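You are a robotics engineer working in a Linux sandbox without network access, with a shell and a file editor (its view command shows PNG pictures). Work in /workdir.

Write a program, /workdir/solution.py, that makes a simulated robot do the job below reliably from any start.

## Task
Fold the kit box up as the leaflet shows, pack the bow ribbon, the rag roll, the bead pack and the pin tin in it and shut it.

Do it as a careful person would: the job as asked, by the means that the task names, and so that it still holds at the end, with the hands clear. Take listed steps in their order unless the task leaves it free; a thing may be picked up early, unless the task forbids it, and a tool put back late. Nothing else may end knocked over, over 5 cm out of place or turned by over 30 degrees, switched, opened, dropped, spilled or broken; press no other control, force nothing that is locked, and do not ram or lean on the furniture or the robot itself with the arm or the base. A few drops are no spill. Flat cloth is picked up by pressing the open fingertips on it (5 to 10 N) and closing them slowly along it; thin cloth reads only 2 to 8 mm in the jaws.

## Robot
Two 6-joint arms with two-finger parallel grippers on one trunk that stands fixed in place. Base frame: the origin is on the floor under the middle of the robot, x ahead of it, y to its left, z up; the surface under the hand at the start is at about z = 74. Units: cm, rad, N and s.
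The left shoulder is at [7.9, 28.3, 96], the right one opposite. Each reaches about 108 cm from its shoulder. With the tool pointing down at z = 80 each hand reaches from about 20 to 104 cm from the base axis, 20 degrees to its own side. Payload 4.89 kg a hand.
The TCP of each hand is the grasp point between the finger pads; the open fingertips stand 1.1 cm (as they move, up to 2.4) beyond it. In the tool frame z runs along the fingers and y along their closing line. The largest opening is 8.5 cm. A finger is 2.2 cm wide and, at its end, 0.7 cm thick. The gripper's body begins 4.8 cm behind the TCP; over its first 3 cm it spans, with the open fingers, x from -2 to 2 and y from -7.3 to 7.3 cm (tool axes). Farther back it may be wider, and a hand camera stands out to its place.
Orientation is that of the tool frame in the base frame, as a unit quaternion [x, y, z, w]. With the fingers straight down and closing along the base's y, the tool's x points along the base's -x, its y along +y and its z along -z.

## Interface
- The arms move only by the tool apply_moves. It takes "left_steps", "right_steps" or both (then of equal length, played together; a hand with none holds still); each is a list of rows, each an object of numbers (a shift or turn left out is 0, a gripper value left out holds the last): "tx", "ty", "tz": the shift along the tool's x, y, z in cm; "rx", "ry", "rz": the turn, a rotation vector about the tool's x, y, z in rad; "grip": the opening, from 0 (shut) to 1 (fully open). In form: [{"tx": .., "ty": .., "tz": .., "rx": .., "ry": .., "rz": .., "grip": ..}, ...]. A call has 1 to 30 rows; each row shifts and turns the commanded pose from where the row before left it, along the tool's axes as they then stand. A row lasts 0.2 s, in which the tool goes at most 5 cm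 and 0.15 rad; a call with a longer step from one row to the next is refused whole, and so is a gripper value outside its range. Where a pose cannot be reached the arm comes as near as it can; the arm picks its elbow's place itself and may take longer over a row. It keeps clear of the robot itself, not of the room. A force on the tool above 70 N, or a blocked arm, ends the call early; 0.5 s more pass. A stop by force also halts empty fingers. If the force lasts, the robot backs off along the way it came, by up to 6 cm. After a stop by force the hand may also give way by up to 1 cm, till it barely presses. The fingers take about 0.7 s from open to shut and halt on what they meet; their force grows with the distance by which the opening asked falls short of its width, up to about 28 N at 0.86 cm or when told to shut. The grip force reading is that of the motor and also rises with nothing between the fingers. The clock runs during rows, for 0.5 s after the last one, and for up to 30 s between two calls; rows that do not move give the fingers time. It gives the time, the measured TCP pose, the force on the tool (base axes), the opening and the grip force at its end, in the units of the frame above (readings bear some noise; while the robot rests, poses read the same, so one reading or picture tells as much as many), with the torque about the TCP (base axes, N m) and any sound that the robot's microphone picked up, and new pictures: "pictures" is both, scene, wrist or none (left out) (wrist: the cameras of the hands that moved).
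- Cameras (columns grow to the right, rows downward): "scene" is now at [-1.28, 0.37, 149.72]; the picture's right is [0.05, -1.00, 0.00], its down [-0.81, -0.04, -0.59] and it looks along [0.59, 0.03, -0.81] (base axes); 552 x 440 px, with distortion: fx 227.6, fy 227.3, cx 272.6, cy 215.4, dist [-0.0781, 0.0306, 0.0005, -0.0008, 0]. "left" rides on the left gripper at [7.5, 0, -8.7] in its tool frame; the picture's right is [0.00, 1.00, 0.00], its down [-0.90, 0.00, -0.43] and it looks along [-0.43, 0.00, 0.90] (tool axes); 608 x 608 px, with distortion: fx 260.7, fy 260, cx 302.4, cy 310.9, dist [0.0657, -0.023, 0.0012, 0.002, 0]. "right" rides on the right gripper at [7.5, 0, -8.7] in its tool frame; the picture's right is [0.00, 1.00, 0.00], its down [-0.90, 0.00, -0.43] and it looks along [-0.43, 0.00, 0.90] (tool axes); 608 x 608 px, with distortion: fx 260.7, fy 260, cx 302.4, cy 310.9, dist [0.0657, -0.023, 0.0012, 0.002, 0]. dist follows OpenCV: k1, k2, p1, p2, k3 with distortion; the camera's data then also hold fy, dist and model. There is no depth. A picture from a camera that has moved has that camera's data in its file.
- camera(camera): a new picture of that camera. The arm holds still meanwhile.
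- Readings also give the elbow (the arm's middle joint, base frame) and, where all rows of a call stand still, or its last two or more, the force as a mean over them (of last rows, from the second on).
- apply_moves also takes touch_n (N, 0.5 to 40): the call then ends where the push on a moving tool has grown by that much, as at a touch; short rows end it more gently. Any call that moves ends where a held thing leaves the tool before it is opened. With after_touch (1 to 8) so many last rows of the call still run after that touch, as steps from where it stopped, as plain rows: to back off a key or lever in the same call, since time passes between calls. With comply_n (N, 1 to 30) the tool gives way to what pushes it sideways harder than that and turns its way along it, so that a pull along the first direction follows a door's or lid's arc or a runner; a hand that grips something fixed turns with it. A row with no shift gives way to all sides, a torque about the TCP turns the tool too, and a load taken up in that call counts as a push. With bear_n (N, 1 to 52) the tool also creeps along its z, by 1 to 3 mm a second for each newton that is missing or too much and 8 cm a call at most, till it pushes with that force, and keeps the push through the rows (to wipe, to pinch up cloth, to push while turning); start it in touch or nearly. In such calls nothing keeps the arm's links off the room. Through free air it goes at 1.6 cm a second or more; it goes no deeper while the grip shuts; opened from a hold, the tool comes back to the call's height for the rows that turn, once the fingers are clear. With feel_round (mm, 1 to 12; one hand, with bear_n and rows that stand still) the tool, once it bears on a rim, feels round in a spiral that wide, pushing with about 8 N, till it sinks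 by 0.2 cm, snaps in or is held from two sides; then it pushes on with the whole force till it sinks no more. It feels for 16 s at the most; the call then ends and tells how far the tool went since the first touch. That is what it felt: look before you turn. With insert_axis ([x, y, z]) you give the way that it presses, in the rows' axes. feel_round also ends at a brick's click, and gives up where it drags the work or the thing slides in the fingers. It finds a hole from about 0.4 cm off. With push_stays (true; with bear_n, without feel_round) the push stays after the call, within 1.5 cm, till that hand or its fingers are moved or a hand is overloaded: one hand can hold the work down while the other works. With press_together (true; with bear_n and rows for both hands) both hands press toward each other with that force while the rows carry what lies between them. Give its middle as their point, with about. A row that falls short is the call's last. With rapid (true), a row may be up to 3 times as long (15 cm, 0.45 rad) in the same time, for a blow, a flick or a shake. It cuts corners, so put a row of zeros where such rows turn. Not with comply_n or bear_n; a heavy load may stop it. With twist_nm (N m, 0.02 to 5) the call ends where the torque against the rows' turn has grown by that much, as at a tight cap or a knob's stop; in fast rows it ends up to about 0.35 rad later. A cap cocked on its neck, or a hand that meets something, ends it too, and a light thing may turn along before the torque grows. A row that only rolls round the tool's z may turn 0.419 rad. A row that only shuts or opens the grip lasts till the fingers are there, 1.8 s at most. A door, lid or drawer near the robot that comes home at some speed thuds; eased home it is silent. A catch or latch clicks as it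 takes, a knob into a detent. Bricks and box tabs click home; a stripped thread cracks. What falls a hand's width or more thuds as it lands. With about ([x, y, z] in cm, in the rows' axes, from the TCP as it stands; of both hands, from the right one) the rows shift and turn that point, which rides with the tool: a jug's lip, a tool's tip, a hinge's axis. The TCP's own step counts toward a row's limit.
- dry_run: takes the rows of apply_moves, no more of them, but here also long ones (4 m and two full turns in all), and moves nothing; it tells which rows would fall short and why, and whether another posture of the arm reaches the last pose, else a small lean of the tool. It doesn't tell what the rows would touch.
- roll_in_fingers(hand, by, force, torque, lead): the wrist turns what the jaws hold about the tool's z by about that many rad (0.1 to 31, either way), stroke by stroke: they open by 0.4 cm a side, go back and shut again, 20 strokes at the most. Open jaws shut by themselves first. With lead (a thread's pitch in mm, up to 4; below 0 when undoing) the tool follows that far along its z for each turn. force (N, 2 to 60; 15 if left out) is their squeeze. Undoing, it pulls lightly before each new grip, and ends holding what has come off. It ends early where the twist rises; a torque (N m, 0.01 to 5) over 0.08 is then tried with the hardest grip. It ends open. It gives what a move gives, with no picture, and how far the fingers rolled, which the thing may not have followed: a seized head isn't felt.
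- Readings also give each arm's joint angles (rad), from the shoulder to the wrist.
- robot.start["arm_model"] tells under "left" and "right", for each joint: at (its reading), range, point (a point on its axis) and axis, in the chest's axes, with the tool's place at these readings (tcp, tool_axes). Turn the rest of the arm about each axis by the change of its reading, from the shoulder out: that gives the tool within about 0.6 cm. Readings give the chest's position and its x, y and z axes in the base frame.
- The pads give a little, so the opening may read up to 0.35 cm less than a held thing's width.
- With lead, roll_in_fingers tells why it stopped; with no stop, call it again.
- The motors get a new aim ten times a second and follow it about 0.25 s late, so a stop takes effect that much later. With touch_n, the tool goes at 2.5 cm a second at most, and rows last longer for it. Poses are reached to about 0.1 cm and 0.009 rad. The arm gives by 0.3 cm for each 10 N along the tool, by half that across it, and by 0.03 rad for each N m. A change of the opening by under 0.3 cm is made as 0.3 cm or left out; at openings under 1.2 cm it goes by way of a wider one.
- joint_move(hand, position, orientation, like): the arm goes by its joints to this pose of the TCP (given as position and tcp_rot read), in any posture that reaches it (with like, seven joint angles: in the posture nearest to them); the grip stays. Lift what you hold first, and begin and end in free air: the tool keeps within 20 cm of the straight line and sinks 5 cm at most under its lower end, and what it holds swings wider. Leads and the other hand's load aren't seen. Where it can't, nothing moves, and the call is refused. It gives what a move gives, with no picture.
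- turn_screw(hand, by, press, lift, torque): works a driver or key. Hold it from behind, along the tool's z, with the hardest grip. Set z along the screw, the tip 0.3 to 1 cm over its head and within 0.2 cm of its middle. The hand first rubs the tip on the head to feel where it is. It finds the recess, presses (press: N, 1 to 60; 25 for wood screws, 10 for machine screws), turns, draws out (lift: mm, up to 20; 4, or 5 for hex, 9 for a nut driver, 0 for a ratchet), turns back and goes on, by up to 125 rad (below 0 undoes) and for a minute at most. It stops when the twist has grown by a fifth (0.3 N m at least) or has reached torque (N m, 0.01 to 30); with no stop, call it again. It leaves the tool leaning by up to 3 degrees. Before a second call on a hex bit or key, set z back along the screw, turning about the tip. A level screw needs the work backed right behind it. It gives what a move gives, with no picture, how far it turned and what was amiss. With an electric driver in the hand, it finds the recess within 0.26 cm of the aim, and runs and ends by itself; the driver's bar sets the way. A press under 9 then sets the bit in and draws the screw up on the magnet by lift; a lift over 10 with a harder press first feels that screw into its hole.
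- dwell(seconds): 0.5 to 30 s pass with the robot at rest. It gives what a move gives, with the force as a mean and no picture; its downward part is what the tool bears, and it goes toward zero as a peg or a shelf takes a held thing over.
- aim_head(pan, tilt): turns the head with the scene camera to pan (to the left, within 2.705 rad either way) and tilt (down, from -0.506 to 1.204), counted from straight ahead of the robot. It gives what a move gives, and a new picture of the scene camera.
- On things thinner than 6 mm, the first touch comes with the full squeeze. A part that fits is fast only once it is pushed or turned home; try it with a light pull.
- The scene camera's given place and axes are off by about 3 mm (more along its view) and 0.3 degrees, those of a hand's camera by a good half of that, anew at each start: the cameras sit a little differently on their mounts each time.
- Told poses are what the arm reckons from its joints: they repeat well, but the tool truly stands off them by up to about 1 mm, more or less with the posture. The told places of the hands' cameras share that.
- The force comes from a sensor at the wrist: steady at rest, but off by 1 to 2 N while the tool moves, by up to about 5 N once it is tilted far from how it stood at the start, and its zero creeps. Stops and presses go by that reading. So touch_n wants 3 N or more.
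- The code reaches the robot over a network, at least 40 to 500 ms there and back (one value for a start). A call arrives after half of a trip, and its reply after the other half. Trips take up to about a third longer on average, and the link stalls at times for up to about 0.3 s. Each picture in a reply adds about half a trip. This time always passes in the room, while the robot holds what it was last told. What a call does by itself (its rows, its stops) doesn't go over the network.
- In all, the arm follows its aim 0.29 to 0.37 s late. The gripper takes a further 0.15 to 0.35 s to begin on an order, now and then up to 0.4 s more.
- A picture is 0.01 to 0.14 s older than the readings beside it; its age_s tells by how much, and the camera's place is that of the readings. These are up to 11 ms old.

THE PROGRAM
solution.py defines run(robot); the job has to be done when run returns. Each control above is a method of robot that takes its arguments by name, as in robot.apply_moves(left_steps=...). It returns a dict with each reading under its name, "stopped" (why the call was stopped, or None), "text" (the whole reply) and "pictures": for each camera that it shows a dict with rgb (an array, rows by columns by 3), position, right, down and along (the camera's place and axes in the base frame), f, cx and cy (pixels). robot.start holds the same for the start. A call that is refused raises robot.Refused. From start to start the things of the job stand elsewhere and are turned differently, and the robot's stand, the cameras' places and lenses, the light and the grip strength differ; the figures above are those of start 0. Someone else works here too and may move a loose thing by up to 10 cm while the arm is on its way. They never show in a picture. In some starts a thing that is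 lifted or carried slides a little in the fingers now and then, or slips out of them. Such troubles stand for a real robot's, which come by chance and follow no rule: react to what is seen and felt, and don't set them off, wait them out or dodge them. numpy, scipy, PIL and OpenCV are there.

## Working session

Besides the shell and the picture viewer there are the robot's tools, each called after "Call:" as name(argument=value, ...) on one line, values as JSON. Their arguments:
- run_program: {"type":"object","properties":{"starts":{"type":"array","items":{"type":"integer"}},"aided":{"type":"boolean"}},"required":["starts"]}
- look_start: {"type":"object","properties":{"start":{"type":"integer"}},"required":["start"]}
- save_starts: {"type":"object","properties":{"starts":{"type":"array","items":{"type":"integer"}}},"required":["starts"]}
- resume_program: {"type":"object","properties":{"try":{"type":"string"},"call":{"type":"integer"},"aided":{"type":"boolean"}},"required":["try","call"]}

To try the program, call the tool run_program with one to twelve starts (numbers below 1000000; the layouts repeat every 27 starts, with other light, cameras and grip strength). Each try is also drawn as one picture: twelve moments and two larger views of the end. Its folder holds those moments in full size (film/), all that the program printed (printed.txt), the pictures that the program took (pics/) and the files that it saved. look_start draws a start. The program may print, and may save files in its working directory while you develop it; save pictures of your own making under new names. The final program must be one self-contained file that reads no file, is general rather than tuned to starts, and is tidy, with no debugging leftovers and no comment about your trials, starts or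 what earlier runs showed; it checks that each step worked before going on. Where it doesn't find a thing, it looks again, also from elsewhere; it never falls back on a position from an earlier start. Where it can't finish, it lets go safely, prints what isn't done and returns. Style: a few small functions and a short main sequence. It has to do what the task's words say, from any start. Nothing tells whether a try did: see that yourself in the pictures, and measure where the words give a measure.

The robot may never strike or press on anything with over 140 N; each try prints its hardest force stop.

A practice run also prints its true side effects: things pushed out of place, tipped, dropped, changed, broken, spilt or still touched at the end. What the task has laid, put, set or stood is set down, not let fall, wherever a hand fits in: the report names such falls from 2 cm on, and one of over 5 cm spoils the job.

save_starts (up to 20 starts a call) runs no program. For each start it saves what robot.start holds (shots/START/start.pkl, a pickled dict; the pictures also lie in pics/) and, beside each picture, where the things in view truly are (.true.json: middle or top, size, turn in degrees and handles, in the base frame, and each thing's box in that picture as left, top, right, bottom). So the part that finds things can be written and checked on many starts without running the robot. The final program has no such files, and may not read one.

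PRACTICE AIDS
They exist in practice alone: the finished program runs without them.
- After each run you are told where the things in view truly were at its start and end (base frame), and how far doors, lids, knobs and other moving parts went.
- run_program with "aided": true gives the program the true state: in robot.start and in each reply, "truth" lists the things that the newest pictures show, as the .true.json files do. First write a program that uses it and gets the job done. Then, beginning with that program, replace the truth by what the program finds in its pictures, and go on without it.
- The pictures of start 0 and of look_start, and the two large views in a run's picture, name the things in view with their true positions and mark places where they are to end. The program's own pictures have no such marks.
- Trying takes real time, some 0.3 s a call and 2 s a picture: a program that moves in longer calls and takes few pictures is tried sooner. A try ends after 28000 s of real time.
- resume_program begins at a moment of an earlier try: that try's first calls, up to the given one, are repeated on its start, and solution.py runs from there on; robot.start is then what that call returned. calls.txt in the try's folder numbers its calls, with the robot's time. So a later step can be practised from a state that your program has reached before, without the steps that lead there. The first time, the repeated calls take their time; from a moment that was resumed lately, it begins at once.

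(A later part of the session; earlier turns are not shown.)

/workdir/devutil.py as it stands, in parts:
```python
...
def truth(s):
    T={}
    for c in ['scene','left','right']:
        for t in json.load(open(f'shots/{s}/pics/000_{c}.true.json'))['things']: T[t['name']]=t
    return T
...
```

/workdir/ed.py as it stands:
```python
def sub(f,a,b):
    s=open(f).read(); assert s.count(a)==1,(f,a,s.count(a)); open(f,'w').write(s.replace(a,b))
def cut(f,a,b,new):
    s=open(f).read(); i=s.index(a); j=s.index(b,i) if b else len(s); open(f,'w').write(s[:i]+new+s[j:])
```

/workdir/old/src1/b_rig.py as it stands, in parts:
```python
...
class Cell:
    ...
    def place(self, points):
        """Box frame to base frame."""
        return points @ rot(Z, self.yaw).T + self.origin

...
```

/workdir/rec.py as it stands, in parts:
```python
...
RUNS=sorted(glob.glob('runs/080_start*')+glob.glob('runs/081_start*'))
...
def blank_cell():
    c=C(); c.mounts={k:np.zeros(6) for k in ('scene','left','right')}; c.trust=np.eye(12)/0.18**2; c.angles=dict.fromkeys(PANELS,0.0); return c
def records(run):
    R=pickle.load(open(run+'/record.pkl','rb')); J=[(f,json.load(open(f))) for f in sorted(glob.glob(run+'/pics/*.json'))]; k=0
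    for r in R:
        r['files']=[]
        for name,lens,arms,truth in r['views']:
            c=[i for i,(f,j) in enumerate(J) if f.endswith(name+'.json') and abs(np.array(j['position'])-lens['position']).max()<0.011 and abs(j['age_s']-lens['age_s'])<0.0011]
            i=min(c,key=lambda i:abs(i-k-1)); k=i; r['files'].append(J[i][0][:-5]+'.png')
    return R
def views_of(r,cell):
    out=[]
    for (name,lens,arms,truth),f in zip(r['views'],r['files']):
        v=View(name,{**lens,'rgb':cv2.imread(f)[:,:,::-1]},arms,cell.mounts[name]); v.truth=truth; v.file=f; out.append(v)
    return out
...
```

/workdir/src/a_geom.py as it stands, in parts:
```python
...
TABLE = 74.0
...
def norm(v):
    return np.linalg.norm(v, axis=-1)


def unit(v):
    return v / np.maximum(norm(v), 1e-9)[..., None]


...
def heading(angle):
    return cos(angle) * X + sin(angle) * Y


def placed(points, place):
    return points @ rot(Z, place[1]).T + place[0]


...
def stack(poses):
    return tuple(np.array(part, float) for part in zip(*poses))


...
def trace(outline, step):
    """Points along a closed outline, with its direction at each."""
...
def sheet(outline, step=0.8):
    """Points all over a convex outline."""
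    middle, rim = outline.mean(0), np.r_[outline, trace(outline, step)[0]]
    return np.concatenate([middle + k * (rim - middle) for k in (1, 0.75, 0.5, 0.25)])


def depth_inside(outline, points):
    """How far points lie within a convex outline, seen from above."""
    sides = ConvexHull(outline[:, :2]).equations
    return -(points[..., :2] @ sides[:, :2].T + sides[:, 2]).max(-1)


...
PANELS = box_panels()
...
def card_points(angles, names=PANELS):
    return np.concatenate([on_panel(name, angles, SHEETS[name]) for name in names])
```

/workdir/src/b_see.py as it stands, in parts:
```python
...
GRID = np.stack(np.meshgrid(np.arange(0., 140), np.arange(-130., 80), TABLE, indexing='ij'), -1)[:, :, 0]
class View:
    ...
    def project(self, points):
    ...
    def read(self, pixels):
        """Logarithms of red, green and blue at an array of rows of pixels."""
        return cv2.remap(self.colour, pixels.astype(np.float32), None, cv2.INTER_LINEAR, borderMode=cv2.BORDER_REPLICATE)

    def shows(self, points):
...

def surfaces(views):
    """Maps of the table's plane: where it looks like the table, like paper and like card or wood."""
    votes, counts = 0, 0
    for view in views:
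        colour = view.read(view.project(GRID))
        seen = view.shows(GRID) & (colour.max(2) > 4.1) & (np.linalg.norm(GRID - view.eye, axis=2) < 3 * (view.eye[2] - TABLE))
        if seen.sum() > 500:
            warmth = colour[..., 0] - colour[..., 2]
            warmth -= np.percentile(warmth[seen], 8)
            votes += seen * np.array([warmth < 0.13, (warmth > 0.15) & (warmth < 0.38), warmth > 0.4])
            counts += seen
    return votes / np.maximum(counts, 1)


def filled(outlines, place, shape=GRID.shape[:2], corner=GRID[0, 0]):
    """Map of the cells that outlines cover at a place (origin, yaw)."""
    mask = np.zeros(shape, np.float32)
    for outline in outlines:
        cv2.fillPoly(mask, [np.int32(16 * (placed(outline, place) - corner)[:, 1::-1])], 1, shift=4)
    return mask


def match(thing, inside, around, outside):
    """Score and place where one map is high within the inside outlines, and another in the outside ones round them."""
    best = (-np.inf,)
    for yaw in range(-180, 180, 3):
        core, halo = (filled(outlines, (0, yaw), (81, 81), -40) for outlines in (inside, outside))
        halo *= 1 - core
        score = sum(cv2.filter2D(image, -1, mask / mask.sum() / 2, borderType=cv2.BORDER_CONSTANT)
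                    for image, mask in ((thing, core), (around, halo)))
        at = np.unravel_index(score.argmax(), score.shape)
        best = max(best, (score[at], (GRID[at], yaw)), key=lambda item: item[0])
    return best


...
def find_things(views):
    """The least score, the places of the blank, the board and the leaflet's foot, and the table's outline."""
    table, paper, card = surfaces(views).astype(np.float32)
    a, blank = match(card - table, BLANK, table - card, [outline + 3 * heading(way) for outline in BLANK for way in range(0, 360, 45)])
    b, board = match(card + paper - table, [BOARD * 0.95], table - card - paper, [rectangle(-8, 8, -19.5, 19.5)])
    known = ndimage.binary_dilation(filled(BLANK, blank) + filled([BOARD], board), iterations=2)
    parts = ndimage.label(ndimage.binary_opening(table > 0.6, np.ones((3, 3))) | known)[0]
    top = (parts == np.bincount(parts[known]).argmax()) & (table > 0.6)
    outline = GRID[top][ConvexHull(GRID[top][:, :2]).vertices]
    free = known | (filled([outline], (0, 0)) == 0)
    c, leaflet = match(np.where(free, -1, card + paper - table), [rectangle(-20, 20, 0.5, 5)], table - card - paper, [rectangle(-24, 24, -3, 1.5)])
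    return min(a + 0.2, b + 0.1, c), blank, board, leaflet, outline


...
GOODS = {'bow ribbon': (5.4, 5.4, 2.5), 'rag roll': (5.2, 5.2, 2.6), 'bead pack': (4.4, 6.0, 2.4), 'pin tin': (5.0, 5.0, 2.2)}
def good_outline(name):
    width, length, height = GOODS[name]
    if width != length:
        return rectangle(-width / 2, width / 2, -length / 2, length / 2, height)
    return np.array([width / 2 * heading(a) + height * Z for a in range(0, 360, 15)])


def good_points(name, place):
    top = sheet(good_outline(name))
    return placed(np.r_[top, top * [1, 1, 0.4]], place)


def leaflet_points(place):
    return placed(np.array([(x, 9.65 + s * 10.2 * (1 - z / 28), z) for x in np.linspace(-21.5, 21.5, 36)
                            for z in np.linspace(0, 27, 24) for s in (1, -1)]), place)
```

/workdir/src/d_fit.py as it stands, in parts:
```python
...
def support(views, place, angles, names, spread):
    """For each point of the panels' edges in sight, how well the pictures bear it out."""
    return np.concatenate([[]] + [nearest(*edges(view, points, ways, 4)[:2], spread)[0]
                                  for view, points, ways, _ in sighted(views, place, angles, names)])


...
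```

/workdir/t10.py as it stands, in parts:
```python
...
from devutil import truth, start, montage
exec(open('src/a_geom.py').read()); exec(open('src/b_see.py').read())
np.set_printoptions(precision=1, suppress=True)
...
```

View /workdir/m1.png

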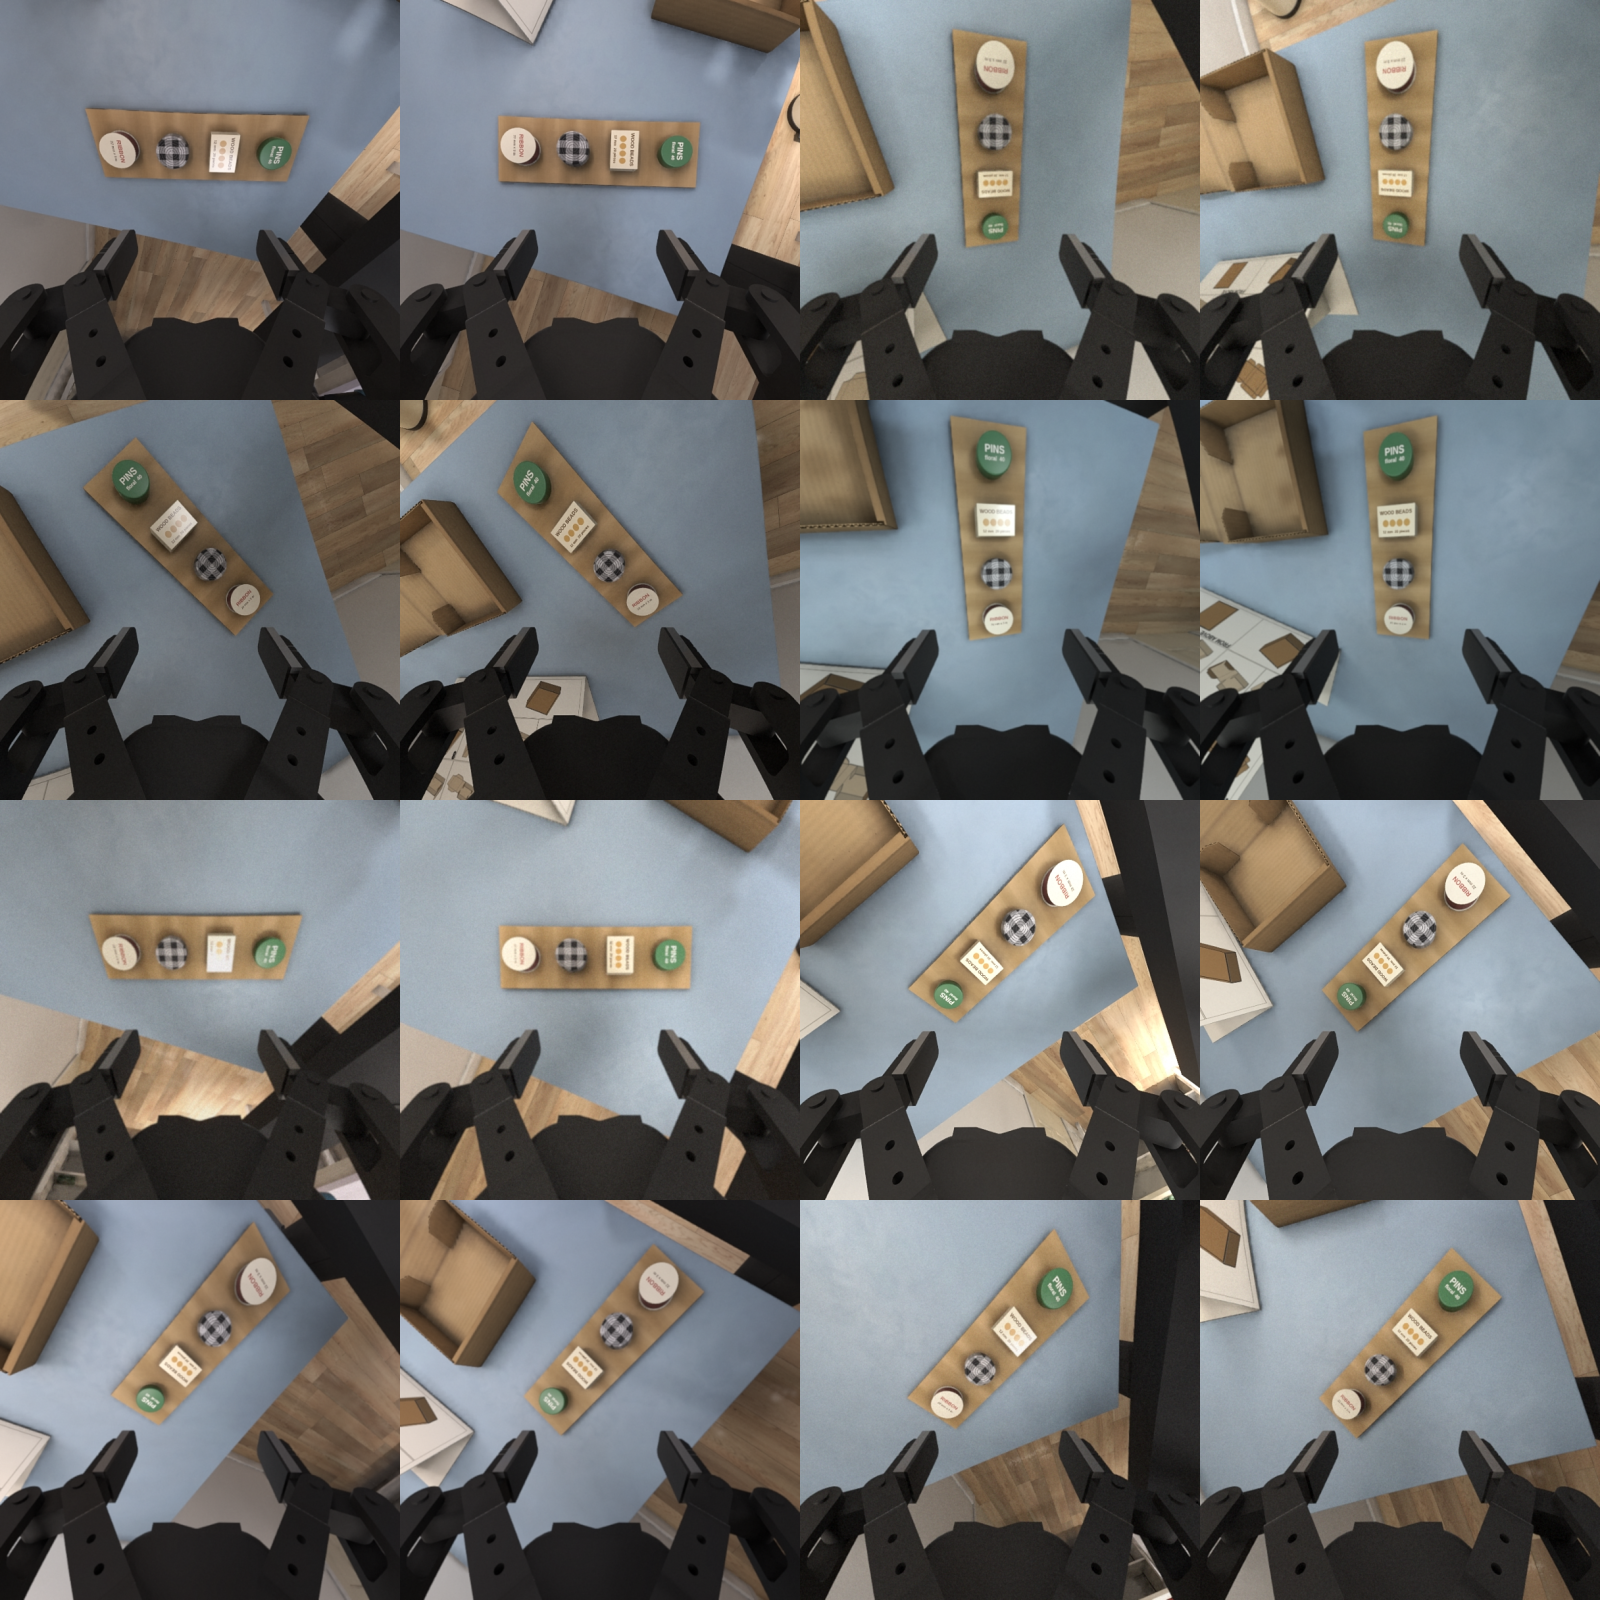

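```bash
cd /workdir && cat > t16.py <<'EOF'
exec(open('rec.py').read())
S=[]
for run in RUNS[::3]:
    R=records(run); cell=blank_cell(); out=[]
    for i,r in enumerate(R):
        if r['kind']=='measure' and r.get('calibrate'):
            s,(p,a,m,cov)=fit(cell,views_of(r,cell),{},[r['place']]); cell.mounts.update(m)
        if r['kind']!='glance': continue
        V=views_of(r,cell); w=support(V,r['place'],r['angles'],PANELS,2.5)
        rng=np.random.default_rng(i); o=[support(V,(r['place'][0]+rng.uniform(2,8)*heading(rng.uniform(0,360)),r['place'][1]),r['angles'],PANELS,2.5) for k in range(4)]
        out.append('%d:%.2f/%.2f'%(len(w),w.mean() if len(w) else 0,max(x.mean() if len(x) else 0 for x in o)))
    print(run,' '.join(out),flush=True)
EOF
python3 t16.py; grep -h -i "click" runs/081_start27/log.txt | head; tail -7 mock1.txt | cut -c1-400
```

```text
runs/080_start1 88:0.68/0.16 86:0.68/0.18 85:0.66/0.05 109:0.74/0.29 109:0.74/0.14 118:0.74/0.17 117:0.71/0.14 117:0.70/0.11 132:0.66/0.14 155:0.78/0.49 114:0.71/0.15 170:0.75/0.52 120:0.69/0.42 152:0.70/0.29 390:0.77/0.30 55:0.51/0.13 54:0.65/0.12 74:0.70/0.07 75:0.72/0.10 91:0.69/0.40 190:0.65/0.21 86:0.65/0.10 92:0.71/0.18 103:0.70/0.14 102:0.67/0.12 113:0.66/0.26 132:0.65/0.35 132:0.65/0.34 151:0.67/0.23 151:0.68/0.16 306:0.76/0.22 193:0.62/0.19 298:0.72/0.24 448:0.76/0.36 489:0.72/0.38
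runs/081_start29 76:0.74/0.26 73:0.71/0.32 72:0.76/0.27 70:0.81/0.15 96:0.80/0.21 120:0.59/0.26 85:0.55/0.21 83:0.52/0.16 88:0.55/0.52 90:0.51/0.19 116:0.42/0.19 159:0.66/0.19 121:0.65/0.35 162:0.69/0.20 141:0.70/0.31 139:0.79/0.11 133:0.68/0.32 389:0.79/0.32 63:0.79/0.13 63:0.77/0.07 63:0.75/0.10 72:0.77/0.23 75:0.80/0.14 187:0.77/0.14 76:0.83/0.16 90:0.82/0.07 76:0.56/0.13 76:0.64/0.17 86:0.59/0.22 87:0.61/0.28 96:0.57/0.11 136:0.78/0.15 134:0.78/0.21 156:0.77/0.15 129:0.74/0.17 307:0.77/0.15 229:0.73/0.22 456:0.84/0.22
runs/081_start32 112:0.78/0.16 102:0.78/0.11 113:0.80/0.26 127:0.80/0.14 110:0.85/0.36 114:0.78/0.19 115:0.77/0.30 135:0.80/0.10 138:0.80/0.22 135:0.82/0.17 161:0.78/0.23 140:0.80/0.34 139:0.82/0.52 123:0.72/0.40 151:0.73/0.20 149:0.85/0.30 157:0.77/0.17 379:0.89/0.39 191:0.86/0.21 55:0.77/0.16 62:0.82/0.08 76:0.84/0.16 93:0.83/0.08 83:0.65/0.16 93:0.69/0.11 107:0.66/0.22 116:0.75/0.35 118:0.74/0.23 125:0.66/0.41 131:0.62/0.14 135:0.69/0.25 147:0.66/0.26 154:0.70/0.45 313:0.79/0.14 198:0.82/0.26 299:0.79/0.34 466:0.87/0.57
runs/081_start36 97:0.73/0.14 98:0.74/0.19 97:0.75/0.12 123:0.73/0.07 115:0.72/0.21 111:0.74/0.20 119:0.75/0.34 138:0.76/0.09 146:0.78/0.13 121:0.70/0.20 156:0.71/0.15 158:0.70/0.23 154:0.67/0.22 156:0.74/0.25
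runs/081_start45 97:0.78/0.23 96:0.74/0.36 94:0.79/0.08 115:0.79/0.42 82:0.75/0.07 106:0.77/0.15 107:0.77/0.16 107:0.78/0.08 88:0.76/0.12 104:0.79/0.51 122:0.69/0.22 135:0.68/0.56 105:0.62/0.24 140:0.65/0.37 131:0.80/0.13 134:0.72/0.19 385:0.84/0.17 55:0.65/0.11 55:0.76/0.20 73:0.77/0.10 76:0.79/0.07 95:0.76/0.27 80:0.73/0.13 86:0.75/0.18 97:0.72/0.15 98:0.72/0.12 111:0.64/0.38 126:0.61/0.35 126:0.65/0.19 141:0.67/0.16 143:0.70/0.29 306:0.84/0.16
[856]    ! right roll_in 972 heard: click, click [-0.5  0.2  0. ]
14 | rais: r2.4 slide([2. 2.] 0) l2.1 | lfe: l2.5 | rfe: r2.5 | lbe: slide([-2.  0.] -6) r2.2 | rbe: r2.5 | f: r2.5 | roll: r1.9 | lw: r2.4 | rw: slide([-2.  0.] 12) r1.6 | f: r2.5 | b: r2.5 | rais: r2.5 | shut: l1.9 OK 11s 4244 rows
15 | rais: r1.5 l0.6 | lfe: slide([-2. -2.] 6) l1.5 | rfe: r2.5 | lbe: slide([-2. -2.] -6) r1.8 | rbe: r2.5 | f: r2.5 | roll: r2.1 | lw: r1.6 | rw: r0.4 | f: r2.5 | b: r2.5 | rais: r2.5 | shut: l1.9 OK 14s 4349 rows
16 | rais: slide([ 4. -6.] 0) r1.9 r1.1 | lfe: r1.1 | rfe: slide([ 6. -2.] -18) r1.8 | lbe: r2.5 | rbe: r2.0 | f: slide([2. 0.] 0) r1.7 | roll: r2.5 | lw: r2.5 | rw: r2.5 | f: r2.5 | b: r2.5 | rais: r2.5 | shut: slide([-6.  8.] 12) l1.7 OK 37s 4301 rows
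17 | rais: r2.4 r2.3 | lfe: r1.1 | rfe: r2.5 | lbe: slide([-2.  0.] 0) r1.6 | rbe: r2.5 | f: r2.5 | roll: r2.2 | lw: r0.7 | rw: r0.5 | f: r2.5 | b: r2.5 | rais: r2.5 | shut: l1.9 OK 16s 3949 rows
18 | rais: r2.0 r1.4 | lfe: r1.1 | rfe: slide([6. 4.] -6) r1.8 | lbe: r2.5 | rbe: r2.5 | f: r2.3 | roll: r2.5 | lw: r0.9 | rw: r2.5 | f: r2.5 | b: r1.7 | rais: r2.5 | shut: slide([-6. 10.] 18) l1.7 OK 34s 4202 rows
19 | rais: r1.2 slide([0. 2.] 12) r1.9 | lfe: r0.5 | rfe: r2.5 | lbe: slide([0. 0.] -48) r2.3 | rbe: r2.5 | f: r2.1 | roll: slide([ 0. -2.] 18) r1.5 | lw: slide([-10.   6.] 30) r1.6 | rw: slide([0. 2.] 6) r1.3 | f: r2.4 | b: r2.5 | rais: r2.5 | shut: l1.9 OK 38s 4536 rows
20 | rais: r1.5 r0.3 | lfe: r0.8 | rfe: slide([ 4. 10.] -36) l2.3 | lbe: r2.5 | rbe: slide([ 4. -6.] 24) r2.2 | f: slide([-2.  0.] 6) r1.6 | roll: r2.5 | lw: r2.5 | rw: r2.5 | f: r2.5 | b: r2.5 | rais: r2.5 | shut: slide([0. 8.] 0) l1.7 OK 34s 4257 rows
```

```bash
cd /workdir && pkill -f mock.py; (PACK=0 nohup python3 mock.py 22 23 24 25 26 > mock2.txt 2>&1 &) ; cat > t17.py <<'EOF'
exec(open('rec.py').read())
import collections
D=collections.defaultdict(list)
for run in RUNS:
    R=records(run); cell=blank_cell()
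    for i,r in enumerate(R):
        if not (r['kind']=='goods' or r['kind']=='measure' and i%4==0): continue
        for v in views_of(r,cell):
            G=GRID+2.9*Z; c=v.read(v.project(G)); seen=v.shows(G)&(c.max(2)>4.1)&(norm(G-v.eye)<3*(v.eye[2]-TABLE))&(depth_inside(r['table'],G)>0)
            if seen.sum()<300: continue
            F=lambda c:np.stack([c[...,0]-c[...,2],c[...,1]-(c[...,0]+c[...,2])/2,c.mean(-1)],-1)
            f=F(c)[seen]; ref=np.median(f[f[:,0]<np.percentile(f[:,0],16)],0)
            for n in GOODS:
                t=v.truth.get(n)
                if not t: continue
                pl=(np.r_[t['centre'][:2],t['foot_top_z'][0]],t['yaw']+90); o=good_outline(n)
                for tag,k in (('rim',0.9),('mid',0.5),('out',1.25)):
                    P=placed(trace(o*[k,k,1],0.3)[0],pl)
                    if v.shows(P).all() and norm(P[0]-v.eye)<45: D[n,tag].append(F(v.read(v.project(P)[None])[0])-ref)
            P=card_points(r['angles'],['base']); P=placed(P,r['place']); D['card',''].append(F(v.read(v.project(P)[None])[0])[v.shows(P)]-ref); D['table',''].append((f-ref)[f[:,0]-ref[0]<0.15][::20])
for k,v in D.items():
    a=np.concatenate(v); print(k,len(v),*[np.percentile(a[:,j],[2,10,50,90,98]) for j in range(3)])
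EOF
python3 t17.py
```

```text
Traceback (most recent call last):
  File "/workdir/t17.py", line 9, in <module>
    G=GRID+2.9*Z; c=v.read(v.project(G)); seen=v.shows(G)&(c.max(2)>4.1)&(norm(G-v.eye)<3*(v.eye[2]-TABLE))&(depth_inside(r['table'],G)>0)
                                                                                                                          ~^^^^^^^^^
KeyError: 'table'
```

```bash
cd /workdir && sed -i "s/&(depth_inside(r\['table'\],G)>0)/\&(depth_inside(pickle.load(open('layouts.pkl','rb'))[int(run.split('start')[1])%27]['table'],G)>0)/" t17.py && python3 t17.py
```

```text
('pin tin', 'rim') 56 [0.1  0.12 0.2  0.68 0.72] [0.02 0.05 0.24 0.31 0.33] [-0.81 -0.6  -0.4  -0.19 -0.02]
('pin tin', 'mid') 67 [0.1  0.13 0.18 0.6  0.71] [0.02 0.05 0.17 0.31 0.34] [-0.67 -0.54 -0.28  0.1   0.22]
('pin tin', 'out') 49 [0.02 0.24 0.62 0.69 0.71] [-0.    0.02  0.05  0.2   0.32] [-1.12 -0.87 -0.35 -0.02  0.07]
('card', '') 512 [0.48 0.57 0.62 0.67 0.76] [0.01 0.03 0.04 0.05 0.06] [-1.13 -0.71 -0.24 -0.05  0.06]
('table', '') 512 [-0.02 -0.    0.02  0.05  0.1 ] [-0.01 -0.    0.    0.01  0.02] [-0.46 -0.27 -0.05  0.07  0.19]
('bow ribbon', 'rim') 38 [0.15 0.23 0.31 0.67 0.71] [-0.01  0.    0.02  0.04  0.06] [-0.84 -0.35  0.18  0.37  0.46]
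('bow ribbon', 'mid') 43 [0.2  0.28 0.32 0.65 0.69] [-0.07 -0.03  0.01  0.03  0.06] [-0.75 -0.35  0.18  0.35  0.44]
('bow ribbon', 'out') 34 [0.   0.08 0.62 0.7  0.74] [-0.16 -0.03  0.04  0.06  0.07] [-0.98 -0.72 -0.29 -0.05  0.04]
('rag roll', 'rim') 53 [0.06 0.19 0.23 0.65 0.71] [-0.03 -0.02 -0.01  0.04  0.06] [-1.09 -0.77 -0.28  0.01  0.14]
('rag roll', 'mid') 57 [0.18 0.18 0.2  0.64 0.71] [-0.03 -0.02 -0.02  0.03  0.06] [-1.22 -0.88 -0.32  0.01  0.14]
('rag roll', 'out') 47 [-0.    0.25  0.63  0.69  0.71] [-0.02 -0.    0.04  0.06  0.07] [-1.14 -0.78 -0.36 -0.06  0.04]
('bead pack', 'rim') 50 [0.16 0.24 0.35 0.64 0.69] [-0.    0.01  0.03  0.04  0.06] [-0.66 -0.34  0.2   0.38  0.53]
('bead pack', 'mid') 62 [0.2  0.3  0.39 0.69 0.81] [-0.01  0.01  0.03  0.06  0.1 ] [-0.51 -0.3   0.12  0.36  0.52]
('bead pack', 'out') 45 [-0.01  0.02  0.62  0.68  0.71] [-0.    0.    0.04  0.06  0.07] [-0.85 -0.53 -0.26 -0.    0.06]
```

```bash
cd /workdir && python3 - <<'EOF'
from ed import *
f='src/b_see.py'
cut(f,'def surfaces(views):','def filled(','''def traits(view, points):
    """Warmth, greenness and brightness at a grid of points, against those of the blue table; and where they count."""
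    def sample(grid):
        colour = view.read(view.project(grid))
        near = norm(grid - view.eye) < 3 * (view.eye[2] - TABLE)
        return colour @ np.array([[1, 0, -1], [-0.5, 1, -0.5], [1 / 3] * 3]).T, view.shows(grid) & near & (colour.max(2) > 3.6)
    (values, seen), (table, lit) = sample(points), sample(GRID[::2, ::2])
    table = table[lit & (table[..., 2] > 4)]
    if len(table) < 100:
        return np.moveaxis(values, 2, 0), 0 * seen
    return np.moveaxis(values - np.median(table[table[:, 0] <= np.percentile(table[:, 0], 16)], 0), 2, 0), seen


def surfaces(views):
    """Maps of the table's plane: where it looks like the table, like paper and like card or wood."""
    votes, counts = 0, 0
    for view in views:
        (warmth, _, light), seen = traits(view, GRID)
        seen = seen * (light > -0.9)
        votes += seen * np.array([warmth < 0.13, (warmth > 0.15) & (warmth < 0.38), warmth > 0.4])
        counts += seen
    return votes / np.maximum(counts, 1)


''')
cut(f,'def match(thing','BLANK = ','''def match_maps(thing, inside, around, outside, yaws):
    """Maps of the score and the best yaw: one map is high within the inside outlines, another in the outside ones round them."""
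    scores = []
    for yaw in yaws:
        core, halo = (filled(outlines, (0, yaw), (81, 81), -40) for outlines in (inside, outside))
        halo *= 1 - core
        scores.append(sum(cv2.filter2D(np.float32(image), -1, mask / mask.sum() / 2, borderType=cv2.BORDER_CONSTANT)
                          for image, mask in ((thing, core), (around, halo))))
    return np.max(scores, 0), np.array(yaws, float)[np.argmax(scores, 0)]


def peak(scores, yaws, grid):
    at = np.unravel_index(scores.argmax(), scores.shape)
    return scores[at], (grid[at], yaws[at])


def match(*maps_and_outlines):
    return peak(*match_maps(*maps_and_outlines, range(-180, 180, 3)), GRID)


''')
sub(f,"surfaces(views).astype(np.float32)","surfaces(views)")
cut(f,'def good_points(','def leaflet_points','''def good_points(name, place):
    top = sheet(good_outline(name))
    return placed(np.r_[top, top * [1, 1, 0.4]], place)


def find_goods(view, near, table):
    """The goods that a picture shows within 24 cm of a point and within the table's outline: their scores and places."""
    grid = np.stack(np.meshgrid(*[np.arange(-24, 24, 0.25) + middle for middle in near[:2]], TABLE + 2.9, indexing='ij'), -1)[:, :, 0]
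    (warmth, green, light), seen = traits(view, grid)
    plain = seen * (warmth > 0.11) * (warmth < 0.5) * (green < 0.13)
    check = ndimage.uniform_filter(light * plain, 9) < -0.12 * ndimage.uniform_filter(1.0 * plain, 9)
    looks = {'bow ribbon': plain * ~check, 'rag roll': plain * check, 'bead pack': plain * ~check, 'pin tin': seen * (green > 0.13)}
    maps = {}
    for name, like in looks.items():
        outline = 4 * good_outline(name)
        maps[name] = match_maps(2 * like - 1, [0.97 * outline], 1 - 2 * like, [1.2 * outline], range(0, 180 if len(outline) == 4 else 1, 4))
    best = ndimage.maximum_filter(np.max([scores for scores, _ in maps.values()], 0), 17)
    found = {name: peak(scores * (scores >= best) * (depth_inside(table, grid) > 0), yaws, grid) for name, (scores, yaws) in maps.items()}
    return found


''')
EOF
cat > t18.py <<'EOF'
exec(open('rec.py').read())
import collections
L=pickle.load(open('layouts.pkl','rb')); S=collections.defaultdict(list); ims=[]
for run in RUNS:
    R=records(run); cell=blank_cell(); table=L[int(run.split('start')[1])%27]['table']; packed=False
    for i,r in enumerate(R):
        if r['kind']=='goods': packed=True
        if not (packed or r.get('calibrate')): continue
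        for v in views_of(r,cell):
            T={n:v.truth[n] for n in GOODS if n in v.truth}
            if not T: continue
            near=np.mean([t['centre'] for t in T.values()],0); F=find_goods(v,near,table); out=[]
            for n,t in T.items():
                pl=(np.r_[t['centre'][:2],t['foot_top_z'][0]],t['yaw']+90); P=placed(good_outline(n),pl)
                if not v.shows(P).all(): continue
                s,(p,y)=F[n]; d=norm((p-pl[0])[:2]); slant=np.degrees(np.arccos(unit(v.eye-p)[2]))
                out.append('%s %.2f d%.1f%s'%(n.split()[-1][:3],s,d,' y%.0f'%((y-pl[1]+90)%180-90) if n=='bead pack' else ''))
            if r['kind']=='goods' or packed: print(run[5:],r['kind'],v.file[-13:-4],'slant %.0f far %.0f'%(np.degrees(np.arccos(unit(v.eye-near)[2])),norm(v.eye-near)),*out,sep=' | ')
EOF
time python3 t18.py | head -120
```

```text
080_start1 | goods | /429_left | slant 15 far 30 | rib 0.66 d0.2 | rol 0.79 d0.2 | pac 0.80 d0.2 y0 | tin 0.58 d0.2
080_start1 | goods | /431_left | slant 15 far 30 | rib 0.69 d0.3 | rol 0.76 d0.2 | pac 0.71 d24.3 y-24 | tin 0.61 d0.2
080_start1 | glance | 433_right | slant 59 far 36
080_start1 | measure | 437_right | slant 63 far 53 | rib 0.77 d7.3 | rol 0.63 d2.6 | pac 0.68 d18.5 y-32 | tin 0.64 d2.6
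080_start1 | measure | 439_right | slant 40 far 31
080_start1 | glance | 477_right | slant 56 far 39
080_start1 | measure | 481_right | slant 42 far 48 | rib 0.04 d21.4 | rol 0.32 d1.3 | pac 0.72 d0.1 y-2 | tin 0.46 d0.3
080_start1 | measure | 483_right | slant 3 far 36 | rib 0.80 d0.2 | rol 0.81 d0.4 | pac 0.84 d0.3 y-2 | tin 0.71 d0.2
080_start1 | glance | /487_left | slant 31 far 31 | rib 0.76 d0.4 | rol 0.64 d0.4 | pac 0.66 d0.4 y-2 | tin 0.61 d0.5
080_start1 | measure | /490_left | slant 31 far 31 | rib 0.21 d27.4 | rol 0.29 d20.7 | pac 0.23 d35.5 y78 | tin 0.01 d2.0
080_start1 | measure | 491_right | slant 45 far 21 | rib 0.34 d11.5 | rol 0.35 d3.6 | tin -0.00 d38.8
080_start1 | measure | /501_left | slant 18 far 31 | rib 0.45 d30.4 | rol 0.63 d0.4 | pac 0.70 d0.0 y2 | tin 0.73 d0.3
080_start1 | measure | /502_left | slant 18 far 31 | rib 0.45 d30.4 | rol 0.62 d0.4 | pac 0.71 d0.3 y-2 | tin 0.73 d0.3
080_start1 | glance | /505_left | slant 30 far 31 | rib 0.76 d0.4 | rol 0.66 d0.4 | pac 0.65 d0.4 y-2 | tin 0.64 d0.5
080_start1 | measure | /507_left | slant 30 far 31 | rib -0.00 d29.1 | rol 0.32 d24.1 | pac 0.30 d28.6 y2 | tin -0.00 d38.9
080_start1 | measure | 508_right | slant 46 far 21 | rib 0.21 d12.0 | rol 0.53 d25.9
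080_start1 | measure | /523_left | slant 13 far 35 | rib -0.00 d29.0 | rol 0.23 d26.3 | pac 0.43 d35.9 y58 | tin -0.00 d38.9
080_start1 | measure | /525_left | slant 24 far 34 | rib 0.44 d32.0 | rol 0.25 d22.5 | pac 0.01 d34.3 y-50 | tin -0.00 d38.9
080_start14 | goods | /416_left | slant 14 far 31 | rib -0.00 d21.6 | rol 0.71 d0.2 | pac 0.70 d16.3 y-28 | tin 0.53 d0.3
080_start14 | goods | /418_left | slant 16 far 31 | rib -0.00 d21.6 | rol 0.70 d0.2 | pac 0.72 d16.5 y16 | tin 0.47 d0.1
080_start14 | glance | 455_right | slant 53 far 38
080_start14 | measure | 460_right | slant 41 far 48 | rib -0.00 d30.5 | rol 0.68 d0.7 | pac 0.64 d0.5 y0 | tin 0.52 d0.5
080_start14 | measure | 462_right | slant 3 far 36 | rib 0.83 d0.3 | rol 0.93 d0.3 | pac 0.90 d0.2 y0 | tin 0.78 d0.2
080_start14 | glance | /466_left | slant 30 far 31 | rib 0.30 d29.9 | rol 0.60 d0.4 | pac 0.69 d5.9 y88 | tin 0.55 d0.3
080_start14 | measure | /470_left | slant 30 far 31 | rib 0.19 d30.3 | rol 0.37 d6.6 | pac 0.56 d30.0 y17 | tin -0.00 d37.7
080_start14 | measure | 471_right | slant 44 far 21 | rib 0.41 d30.1 | rol 0.54 d28.7 | tin -0.00 d37.7
080_start14 | measure | /484_left | slant 15 far 34 | rib 0.00 d30.4 | rol 0.22 d7.9 | pac 0.51 d30.4 y9 | tin -0.00 d37.7
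080_start14 | measure | /486_left | slant 25 far 33 | rib 0.05 d10.0 | rol 0.28 d22.8 | pac 0.49 d19.2 y1 | tin -0.00 d37.7
081_start27 | goods | /488_left | slant 16 far 30 | rib 0.69 d0.4 | rol 0.70 d0.3 | pac 0.78 d0.3 y-2 | tin 0.57 d0.2
081_start27 | goods | /490_left | slant 15 far 30 | rib 0.07 d35.4 | rol 0.73 d0.5 | pac 0.69 d0.3 y-2 | tin 0.60 d0.2
081_start27 | glance | 529_right | slant 52 far 38
081_start27 | measure | 533_right | slant 41 far 47 | rib 0.57 d0.3 | rol 0.24 d20.5 | pac 0.74 d0.3 y0 | tin 0.52 d0.3
081_start27 | measure | 535_right | slant 4 far 36 | rib 0.83 d0.1 | rol 0.92 d0.2 | pac 0.89 d0.3 y0 | tin 0.77 d0.3
081_start27 | glance | /538_left | slant 30 far 31 | rib 0.75 d0.2 | rol 0.64 d0.2 | pac 0.73 d0.4 y0 | tin 0.61 d0.8
081_start27 | measure | /541_left | slant 30 far 31 | rib -0.00 d30.4 | rol 0.42 d21.4 | pac 0.41 d34.3 y-12 | tin -0.00 d37.7
081_start27 | measure | 542_right | slant 45 far 21 | rib 0.34 d30.2 | rol 0.54 d29.0 | tin -0.00 d37.7
081_start27 | measure | /556_left | slant 28 far 33 | rib 0.13 d7.5 | rol 0.30 d25.6 | pac 0.47 d33.3 y87 | tin -0.00 d37.8
081_start27 | measure | /558_left | slant 26 far 33 | rib -0.00 d30.4 | rol 0.41 d26.4 | pac 0.55 d21.3 y-1 | tin -0.00 d37.8
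081_start29 | goods | /488_left | slant 14 far 31 | rib -0.00 d46.4 | rol 0.47 d0.5 | pac 0.69 d16.1 y0 | tin 0.51 d0.6
081_start29 | goods | /490_left | slant 15 far 31 | rib -0.00 d46.4 | rol 0.56 d0.6 | pac 0.68 d16.5 y-4 | tin 0.48 d0.6
081_start29 | glance | 526_right | slant 47 far 36
081_start29 | measure | 531_right | slant 41 far 47 | rib 0.32 d6.5 | rol 0.27 d28.5 | pac 0.73 d6.9 y-88 | tin 0.48 d0.4
081_start29 | measure | 533_right | slant 3 far 36 | rib 0.79 d0.3 | rol 0.91 d0.1 | pac 0.84 d0.4 y0 | tin 0.71 d0.4
081_start29 | glance | /538_left | slant 30 far 32 | rib -0.00 d31.3 | rol 0.67 d0.5 | pac 0.70 d6.6 y76 | tin 0.53 d1.0
081_start29 | measure | /542_left | slant 30 far 32 | rib -0.00 d31.3 | rol 0.37 d25.1 | pac 0.66 d33.9 y-24 | tin -0.00 d37.0
081_start29 | measure | 543_right | slant 45 far 21 | rib -0.00 d31.3 | rol 0.47 d26.3 | tin -0.00 d37.0
081_start29 | measure | /555_left | slant 27 far 34 | rib -0.00 d31.3 | rol 0.44 d18.8 | pac 0.42 d12.4 y3 | tin -0.00 d37.0
081_start29 | measure | /557_left | slant 25 far 33 | rib -0.00 d31.3 | rol 0.32 d20.4 | pac 0.54 d33.6 y-53 | tin -0.00 d37.0
081_start31 | goods | /455_left | slant 15 far 31 | rib 0.15 d40.0 | rol 0.72 d0.1 | pac 0.73 d0.2 y0 | tin 0.57 d0.5
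081_start31 | goods | /457_left | slant 14 far 31 | rib 0.32 d22.6 | rol 0.72 d0.1 | pac 0.70 d16.4 y-16 | tin 0.60 d0.5
081_start31 | glance | 459_right | slant 59 far 36
081_start31 | measure | 464_right | slant 63 far 52 | rib 0.06 d38.5 | rol 0.55 d3.3 | pac 0.75 d17.1 y24 | tin 0.64 d2.8
081_start31 | measure | 466_right | slant 36 far 30
081_start31 | glance | 504_right | slant 60 far 44
081_start31 | measure | 508_right | slant 47 far 53 | rib 0.56 d0.7 | rol 0.51 d0.6 | pac 0.64 d1.1 y79 | tin 0.44 d0.4
081_start31 | measure | 510_right | slant 14 far 37 | rib 0.72 d0.3 | rol 0.84 d0.2 | tin 0.69 d0.2
081_start31 | glance | /514_left | slant 25 far 30 | rib 0.45 d29.8 | rol 0.63 d0.2 | tin 0.61 d0.5
081_start31 | measure | /518_left | slant 26 far 30 | rib 0.39 d30.5 | rol 0.33 d6.1 | tin -0.00 d31.8
081_start31 | measure | 519_right | slant 56 far 26 | rib 0.41 d30.2 | rol 0.51 d29.0 | tin -0.00 d31.8
081_start31 | measure | /533_left | slant 22 far 35 | rib 0.61 d34.7 | rol 0.35 d31.7 | tin -0.00 d31.9
081_start31 | measure | /535_left | slant 16 far 31 | rib 0.00 d22.2 | rol 0.21 d4.7 | tin -0.00 d31.9
081_start32 | goods | /475_left | slant 14 far 31 | rib -0.00 d25.9 | rol 0.65 d0.2 | pac 0.76 d0.1 y-3 | tin 0.57 d0.3
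081_start32 | goods | /477_left | slant 15 far 31 | rib -0.00 d25.9 | rol 0.68 d0.2 | pac 0.71 d0.1 y-3 | tin 0.54 d0.3
081_start32 | glance | 480_right | slant 42 far 25 | tin 0.54 d0.1
081_start32 | measure | 485_right | slant 54 far 41 | rib 0.47 d8.6 | rol 0.59 d2.0 | pac 0.70 d16.4 y-11 | tin 0.62 d2.4
081_start32 | measure | 489_right | slant 6 far 24 | rol 0.90 d0.0 | pac 0.77 d0.1 y-3
081_start32 | glance | 536_right | slant 58 far 39 | rib -0.00 d29.1
081_start32 | measure | 540_right | slant 41 far 48 | rib 0.16 d33.3 | rol 0.78 d0.2 | pac 0.72 d6.5 y-84 | tin 0.53 d0.1
081_start32 | measure | 542_right | slant 3 far 36 | rib 0.87 d0.2 | rol 0.92 d0.2 | pac 0.78 d0.2 y4 | tin 0.71 d0.3
081_start32 | glance | /546_left | slant 30 far 32 | rib 0.68 d0.3 | rol 0.61 d0.3 | pac 0.72 d0.3 y0 | tin 0.59 d0.3
081_start32 | measure | /549_left | slant 30 far 32 | rib 0.00 d29.1 | rol 0.29 d6.2 | pac 0.45 d14.9 y24 | tin -0.00 d38.7
081_start32 | measure | 550_right | slant 44 far 21 | rib -0.00 d29.1 | rol 0.50 d26.1 | tin -0.00 d38.7
081_start32 | measure | /565_left | slant 13 far 34 | rib -0.00 d29.1 | rol 0.19 d8.3 | pac 0.25 d36.6 y8 | tin -0.00 d38.8
081_start32 | measure | /567_left | slant 25 far 33 | rib -0.00 d29.1 | rol 0.21 d9.1 | pac 0.39 d17.0 y-24 | tin -0.00 d38.8
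081_start38 | goods | /486_left | slant 14 far 31 | rib 0.03 d38.7 | rol 0.65 d0.4 | pac 0.71 d16.2 y-21 | tin 0.60 d0.5
081_start38 | goods | /488_left | slant 15 far 31 | rib 0.03 d38.3 | rol 0.73 d0.1 | pac 0.69 d16.5 y19 | tin 0.44 d0.4
081_start38 | glance | 527_right | slant 56 far 39
081_start38 | measure | 531_right | slant 42 far 48 | rib 0.35 d32.7 | rol 0.38 d0.3 | pac 0.64 d3.3 y1 | tin 0.52 d0.4
081_start38 | measure | 533_right | slant 3 far 36 | rib 0.79 d0.2 | rol 0.90 d0.3 | pac 0.75 d0.4 y1 | tin 0.72 d0.1
081_start38 | glance | /538_left | slant 30 far 32 | rib 0.69 d0.5 | rol 0.59 d0.5 | pac 0.75 d0.4 y5 | tin 0.52 d0.3
081_start38 | measure | /541_left | slant 30 far 32 | rib 0.38 d27.7 | rol 0.41 d18.2 | pac 0.49 d29.3 y-23 | tin -0.00 d38.7
081_start38 | measure | 542_right | slant 45 far 21 | rib -0.00 d29.1 | rol 0.46 d27.1 | tin -0.00 d38.7
081_start38 | measure | /557_left | slant 13 far 34 | rib 0.44 d32.2 | rol 0.20 d5.6 | pac 0.45 d29.7 y1 | tin -0.00 d38.7
081_start38 | measure | /559_left | slant 25 far 34 | rib 0.44 d32.4 | rol 0.36 d28.6 | pac 0.42 d30.2 y1 | tin -0.00 d38.7
081_start45 | goods | /455_left | slant 14 far 31 | rib 0.68 d8.4 | rol 0.38 d26.7 | pac 0.77 d0.1 y0 | tin 0.56 d0.4
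081_start45 | goods | /457_left | slant 15 far 31 | rib -0.00 d45.9 | rol 0.66 d0.3 | pac 0.68 d0.1 y0 | tin 0.59 d0.3
real	1m9.712s
user	1m6.658s
sys	0m2.326s
```

```bash
cd /workdir && python3 - <<'EOF'
from ed import *
f='src/b_see.py'
cut(f,'def match_maps(','BLANK = ','''def peak(scores, yaws, grid):
    """The highest score in a stack of maps, and its place."""
    k, *at = np.unravel_index(np.argmax(scores), np.shape(scores))
    return scores[k][tuple(at)], (grid[tuple(at)], float(yaws[k]))


def match(thing, inside, around, outside):
    """Score and place where one map is high within the inside outlines, and another in the outside ones round them."""
    yaws, scores = range(-180, 180, 3), []
    for yaw in yaws:
        core, halo = (filled(outlines, (0, yaw), (81, 81), -40) for outlines in (inside, outside))
        halo *= 1 - core
        scores.append(sum(cv2.filter2D(np.float32(image), -1, mask / mask.sum() / 2, borderType=cv2.BORDER_CONSTANT)
                          for image, mask in ((thing, core), (around, halo))))
    return peak(scores, yaws, GRID)


''')
cut(f,'def find_goods(','def leaflet_points','''def rim_match(lines, outline):
    """Map of how well edges run along an outline; lines holds their doubled directions, four cells to a cm."""
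    points, ways = trace(outline, 0.4)
    return -np.mean([(np.roll(lines, -np.int32(np.round(4 * point[:2])), (0, 1)) * (way[0] - 1j * way[1]) ** 2).real
                     for point, way in zip(points, ways)], 0)


def find_goods(view, near, table):
    """The goods that a picture shows within 24 cm of a point and within the table's outline: their scores and places."""
    grid = np.stack(np.meshgrid(*[np.arange(-24, 24, 0.25) + middle for middle in near[:2]], TABLE + 2.9, indexing='ij'), -1)[:, :, 0]
    values, seen = traits(view, grid)
    warmth, green, light = values
    slopes = ndimage.gaussian_filter(values, (0, 0.7, 0.7), (0, 1, 0)) + 1j * ndimage.gaussian_filter(values, (0, 0.7, 0.7), (0, 0, 1))
    lines = seen * (slopes ** 2).sum(0) / ((np.abs(slopes) ** 2).sum(0) + 0.04 ** 2)
    plain, tin, mean, square = (ndimage.uniform_filter(1.0 * image, 13) for image in (
        seen * (warmth > 0.11) * (warmth < 0.55) * (green < 0.13), seen * (green > 0.13), light, light ** 2))
    check = square - mean ** 2 > 0.2 ** 2
    looks = {'bow ribbon': plain * ~check, 'rag roll': plain * check, 'bead pack': plain * ~check, 'pin tin': tin * 1.4}
    found = {}
    for name, like in looks.items():
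        yaws = range(0, 180 if name == 'bead pack' else 1, 4)
        weight = np.clip(2.5 * like - 0.9, 0, 1) * (depth_inside(table, grid) > 0)
        found[name] = peak([weight * rim_match(lines, placed(good_outline(name), (0, yaw))) for yaw in yaws], yaws, grid)
    return found


''')
EOF
python3 - <<'EOF'
import re
s=open('/workdir/t18.py').read()
s=s.replace("out.append('%s %.2f d%.1f%s'","""hid=packed and r['kind']!='goods' and r['angles']['lid']>50
                S[n,'far' if r.get('calibrate') else 'hid' if hid else 'board' if r['kind']=='goods' else 'box' if slant<25 else 'slant'].append((s,d))
                out.append('%s %.2f d%.1f%s'""").replace("if r['kind']=='goods' or packed: print","if 0: print")
s+='''
for k in sorted(S,key=lambda k:k[::-1]):
    a=np.array(S[k]); ok=a[:,1]<1.3
    print(k,'good',ok.sum(),np.percentile(a[ok,0],[0,10,50,100]) if ok.any() else '', 'd',np.percentile(a[ok,1],[50,100]) if ok.any() else '','| bad',(~ok).sum(),np.sort(a[~ok,0])[-5:])
'''
open('/workdir/t18.py','w').write(s)
EOF
time python3 t18.py; cat mock2.txt | cut -c1-400
```

```text
('bead pack', 'board') good 16 [0.83 0.89 0.91 0.94] d [0.2  0.62] | bad 0 []
('bow ribbon', 'board') good 16 [0.95 0.95 0.96 0.97] d [0.27 0.56] | bad 0 []
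('pin tin', 'board') good 16 [0.67 0.92 0.94 0.95] d [0.25 0.9 ] | bad 0 []
('rag roll', 'board') good 16 [0.62 0.63 0.66 0.74] d [0.38 1.12] | bad 0 []
('bead pack', 'box') good 13 [0.87 0.89 0.91 0.94] d [0.3  0.51] | bad 0 []
('bow ribbon', 'box') good 7 [0.96 0.97 0.97 0.98] d [0.21 0.31] | bad 0 []
('pin tin', 'box') good 7 [0.93 0.94 0.94 0.96] d [0.2  0.38] | bad 0 []
('rag roll', 'box') good 8 [0.71 0.73 0.76 0.79] d [0.19 0.43] | bad 0 []
('bead pack', 'far') good 10 [0.85 0.85 0.87 0.93] d [0.4  0.71] | bad 0 []
('bow ribbon', 'far') good 7 [0.9  0.91 0.94 0.96] d [0.32 0.99] | bad 0 []
('pin tin', 'far') good 12 [0.84 0.84 0.9  0.95] d [0.37 0.61] | bad 0 []
('rag roll', 'far') good 10 [0.53 0.59 0.67 0.76] d [0.31 1.2 ] | bad 2 [0.53 0.57]
('bead pack', 'hid') good 2 [0.93 0.93 0.93 0.93] d [0.28 0.28] | bad 19 [0.41 0.41 0.49 0.5  0.51]
('bow ribbon', 'hid') good 2 [0.97 0.97 0.97 0.97] d [0.38 0.38] | bad 30 [0.32 0.35 0.35 0.41 0.41]
('pin tin', 'hid') good 2 [0.94 0.94 0.94 0.94] d [0.34 0.34] | bad 29 [ 0. -0. -0.  0. -0.]
('rag roll', 'hid') good 2 [0.75 0.75 0.75 0.75] d [0.41 0.41] | bad 30 [0.31 0.34 0.36 0.38 0.38]
('bead pack', 'slant') good 10 [0.79 0.79 0.88 0.93] d [0.3  1.21] | bad 1 [0.48]
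('bow ribbon', 'slant') good 15 [0.43 0.61 0.96 0.97] d [0.38 1.08] | bad 4 [0.43 0.48 0.49 0.86]
('pin tin', 'slant') good 19 [0.8  0.8  0.9  0.95] d [0.31 0.85] | bad 0 []
('rag roll', 'slant') good 11 [0.59 0.63 0.72 0.8 ] d [0.24 0.75] | bad 7 [0.37 0.45 0.55 0.63 0.63]
22 | rais: slide([-2.  0.] 0) l0.2 slide([ 2. -2.] 24) l1.9 | lfe: l2.5 | rfe: l2.5 | lbe: slide([-2. -2.] -12) r1.6 | rbe: r2.5 | f: r0.4 | roll: slide([0. 0.] 12) r1.6 | lw: slide([-6.  4.] 12) r1.4 | rw: slide([-2.  4.] 6) l0.7 | f: r2.5 | b: r2.5 | rais: r2.5 | shut: l1.9 OK 48s 4653 rows
23 | rais: r2.0 r0.8 | lfe: r2.5 | rfe: r0.7 | lbe: r2.5 | rbe: r2.5 | f: r2.4 | roll: r2.5 | lw: slide([0. 0.] 6) r2.2 | rw: slide([2. 0.] 6) r2.5 | f: r2.5 | b: r2.5 | rais: r2.5 | shut: slide([-4. 12.] 6) l1.5 OK 20s 4140 rows
24 | rais: r2.4 r0.9 | lfe: slide([2. 2.] -30) r1.5 | rfe: r2.5 | lbe: r2.5 | rbe: r2.5 | f: r2.5 | roll: r2.5 | lw: r2.5 | rw: r2.5 | f: r2.5 | b: r2.5 | rais: r2.5 | shut: slide([-2.  6.] 6) l1.9 OK 29s 4110 rows
    left job room [-6.8 -6.  -7.9 -8.7] joints [-6.8 -6.  -7.9 -8.7] things [3.9 3.9 3.7 3.6] [38 38 38 38]
    right job room [ 2.9 -1.2  0.2  4.1] joints [ 2.9 -1.2  0.2  4.1] things [10.1  7.9  8.2 10.1] [42  8  8 42]
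25 | rais: slide([ 4. -6.] 0) r1.9 slide([ 0. -2.] 0) FAILED there is no room for the hands in ['raise_sides', 'fold_up', 'approach', 'approach', 'make_room', 'slide', 'slide', 'bring'] 7s 582 rows
26 | rais: r2.2 slide([2. 0.] -6) r1.9 | lfe: r0.7 | rfe: slide([ 10. -10.] -12) r2.1 | lbe: r1.2 | rbe: r2.4 | f: r0.5 | roll: r2.2 | lw: r2.0 | rw: r2.5 | f: r2.5 | b: r2.3 | rais: r2.5 | shut: slide([-4. 16.] 6) l1.6 OK 34s 4413 rows
real	2m9.775s
user	2m5.405s
sys	0m4.483s
```

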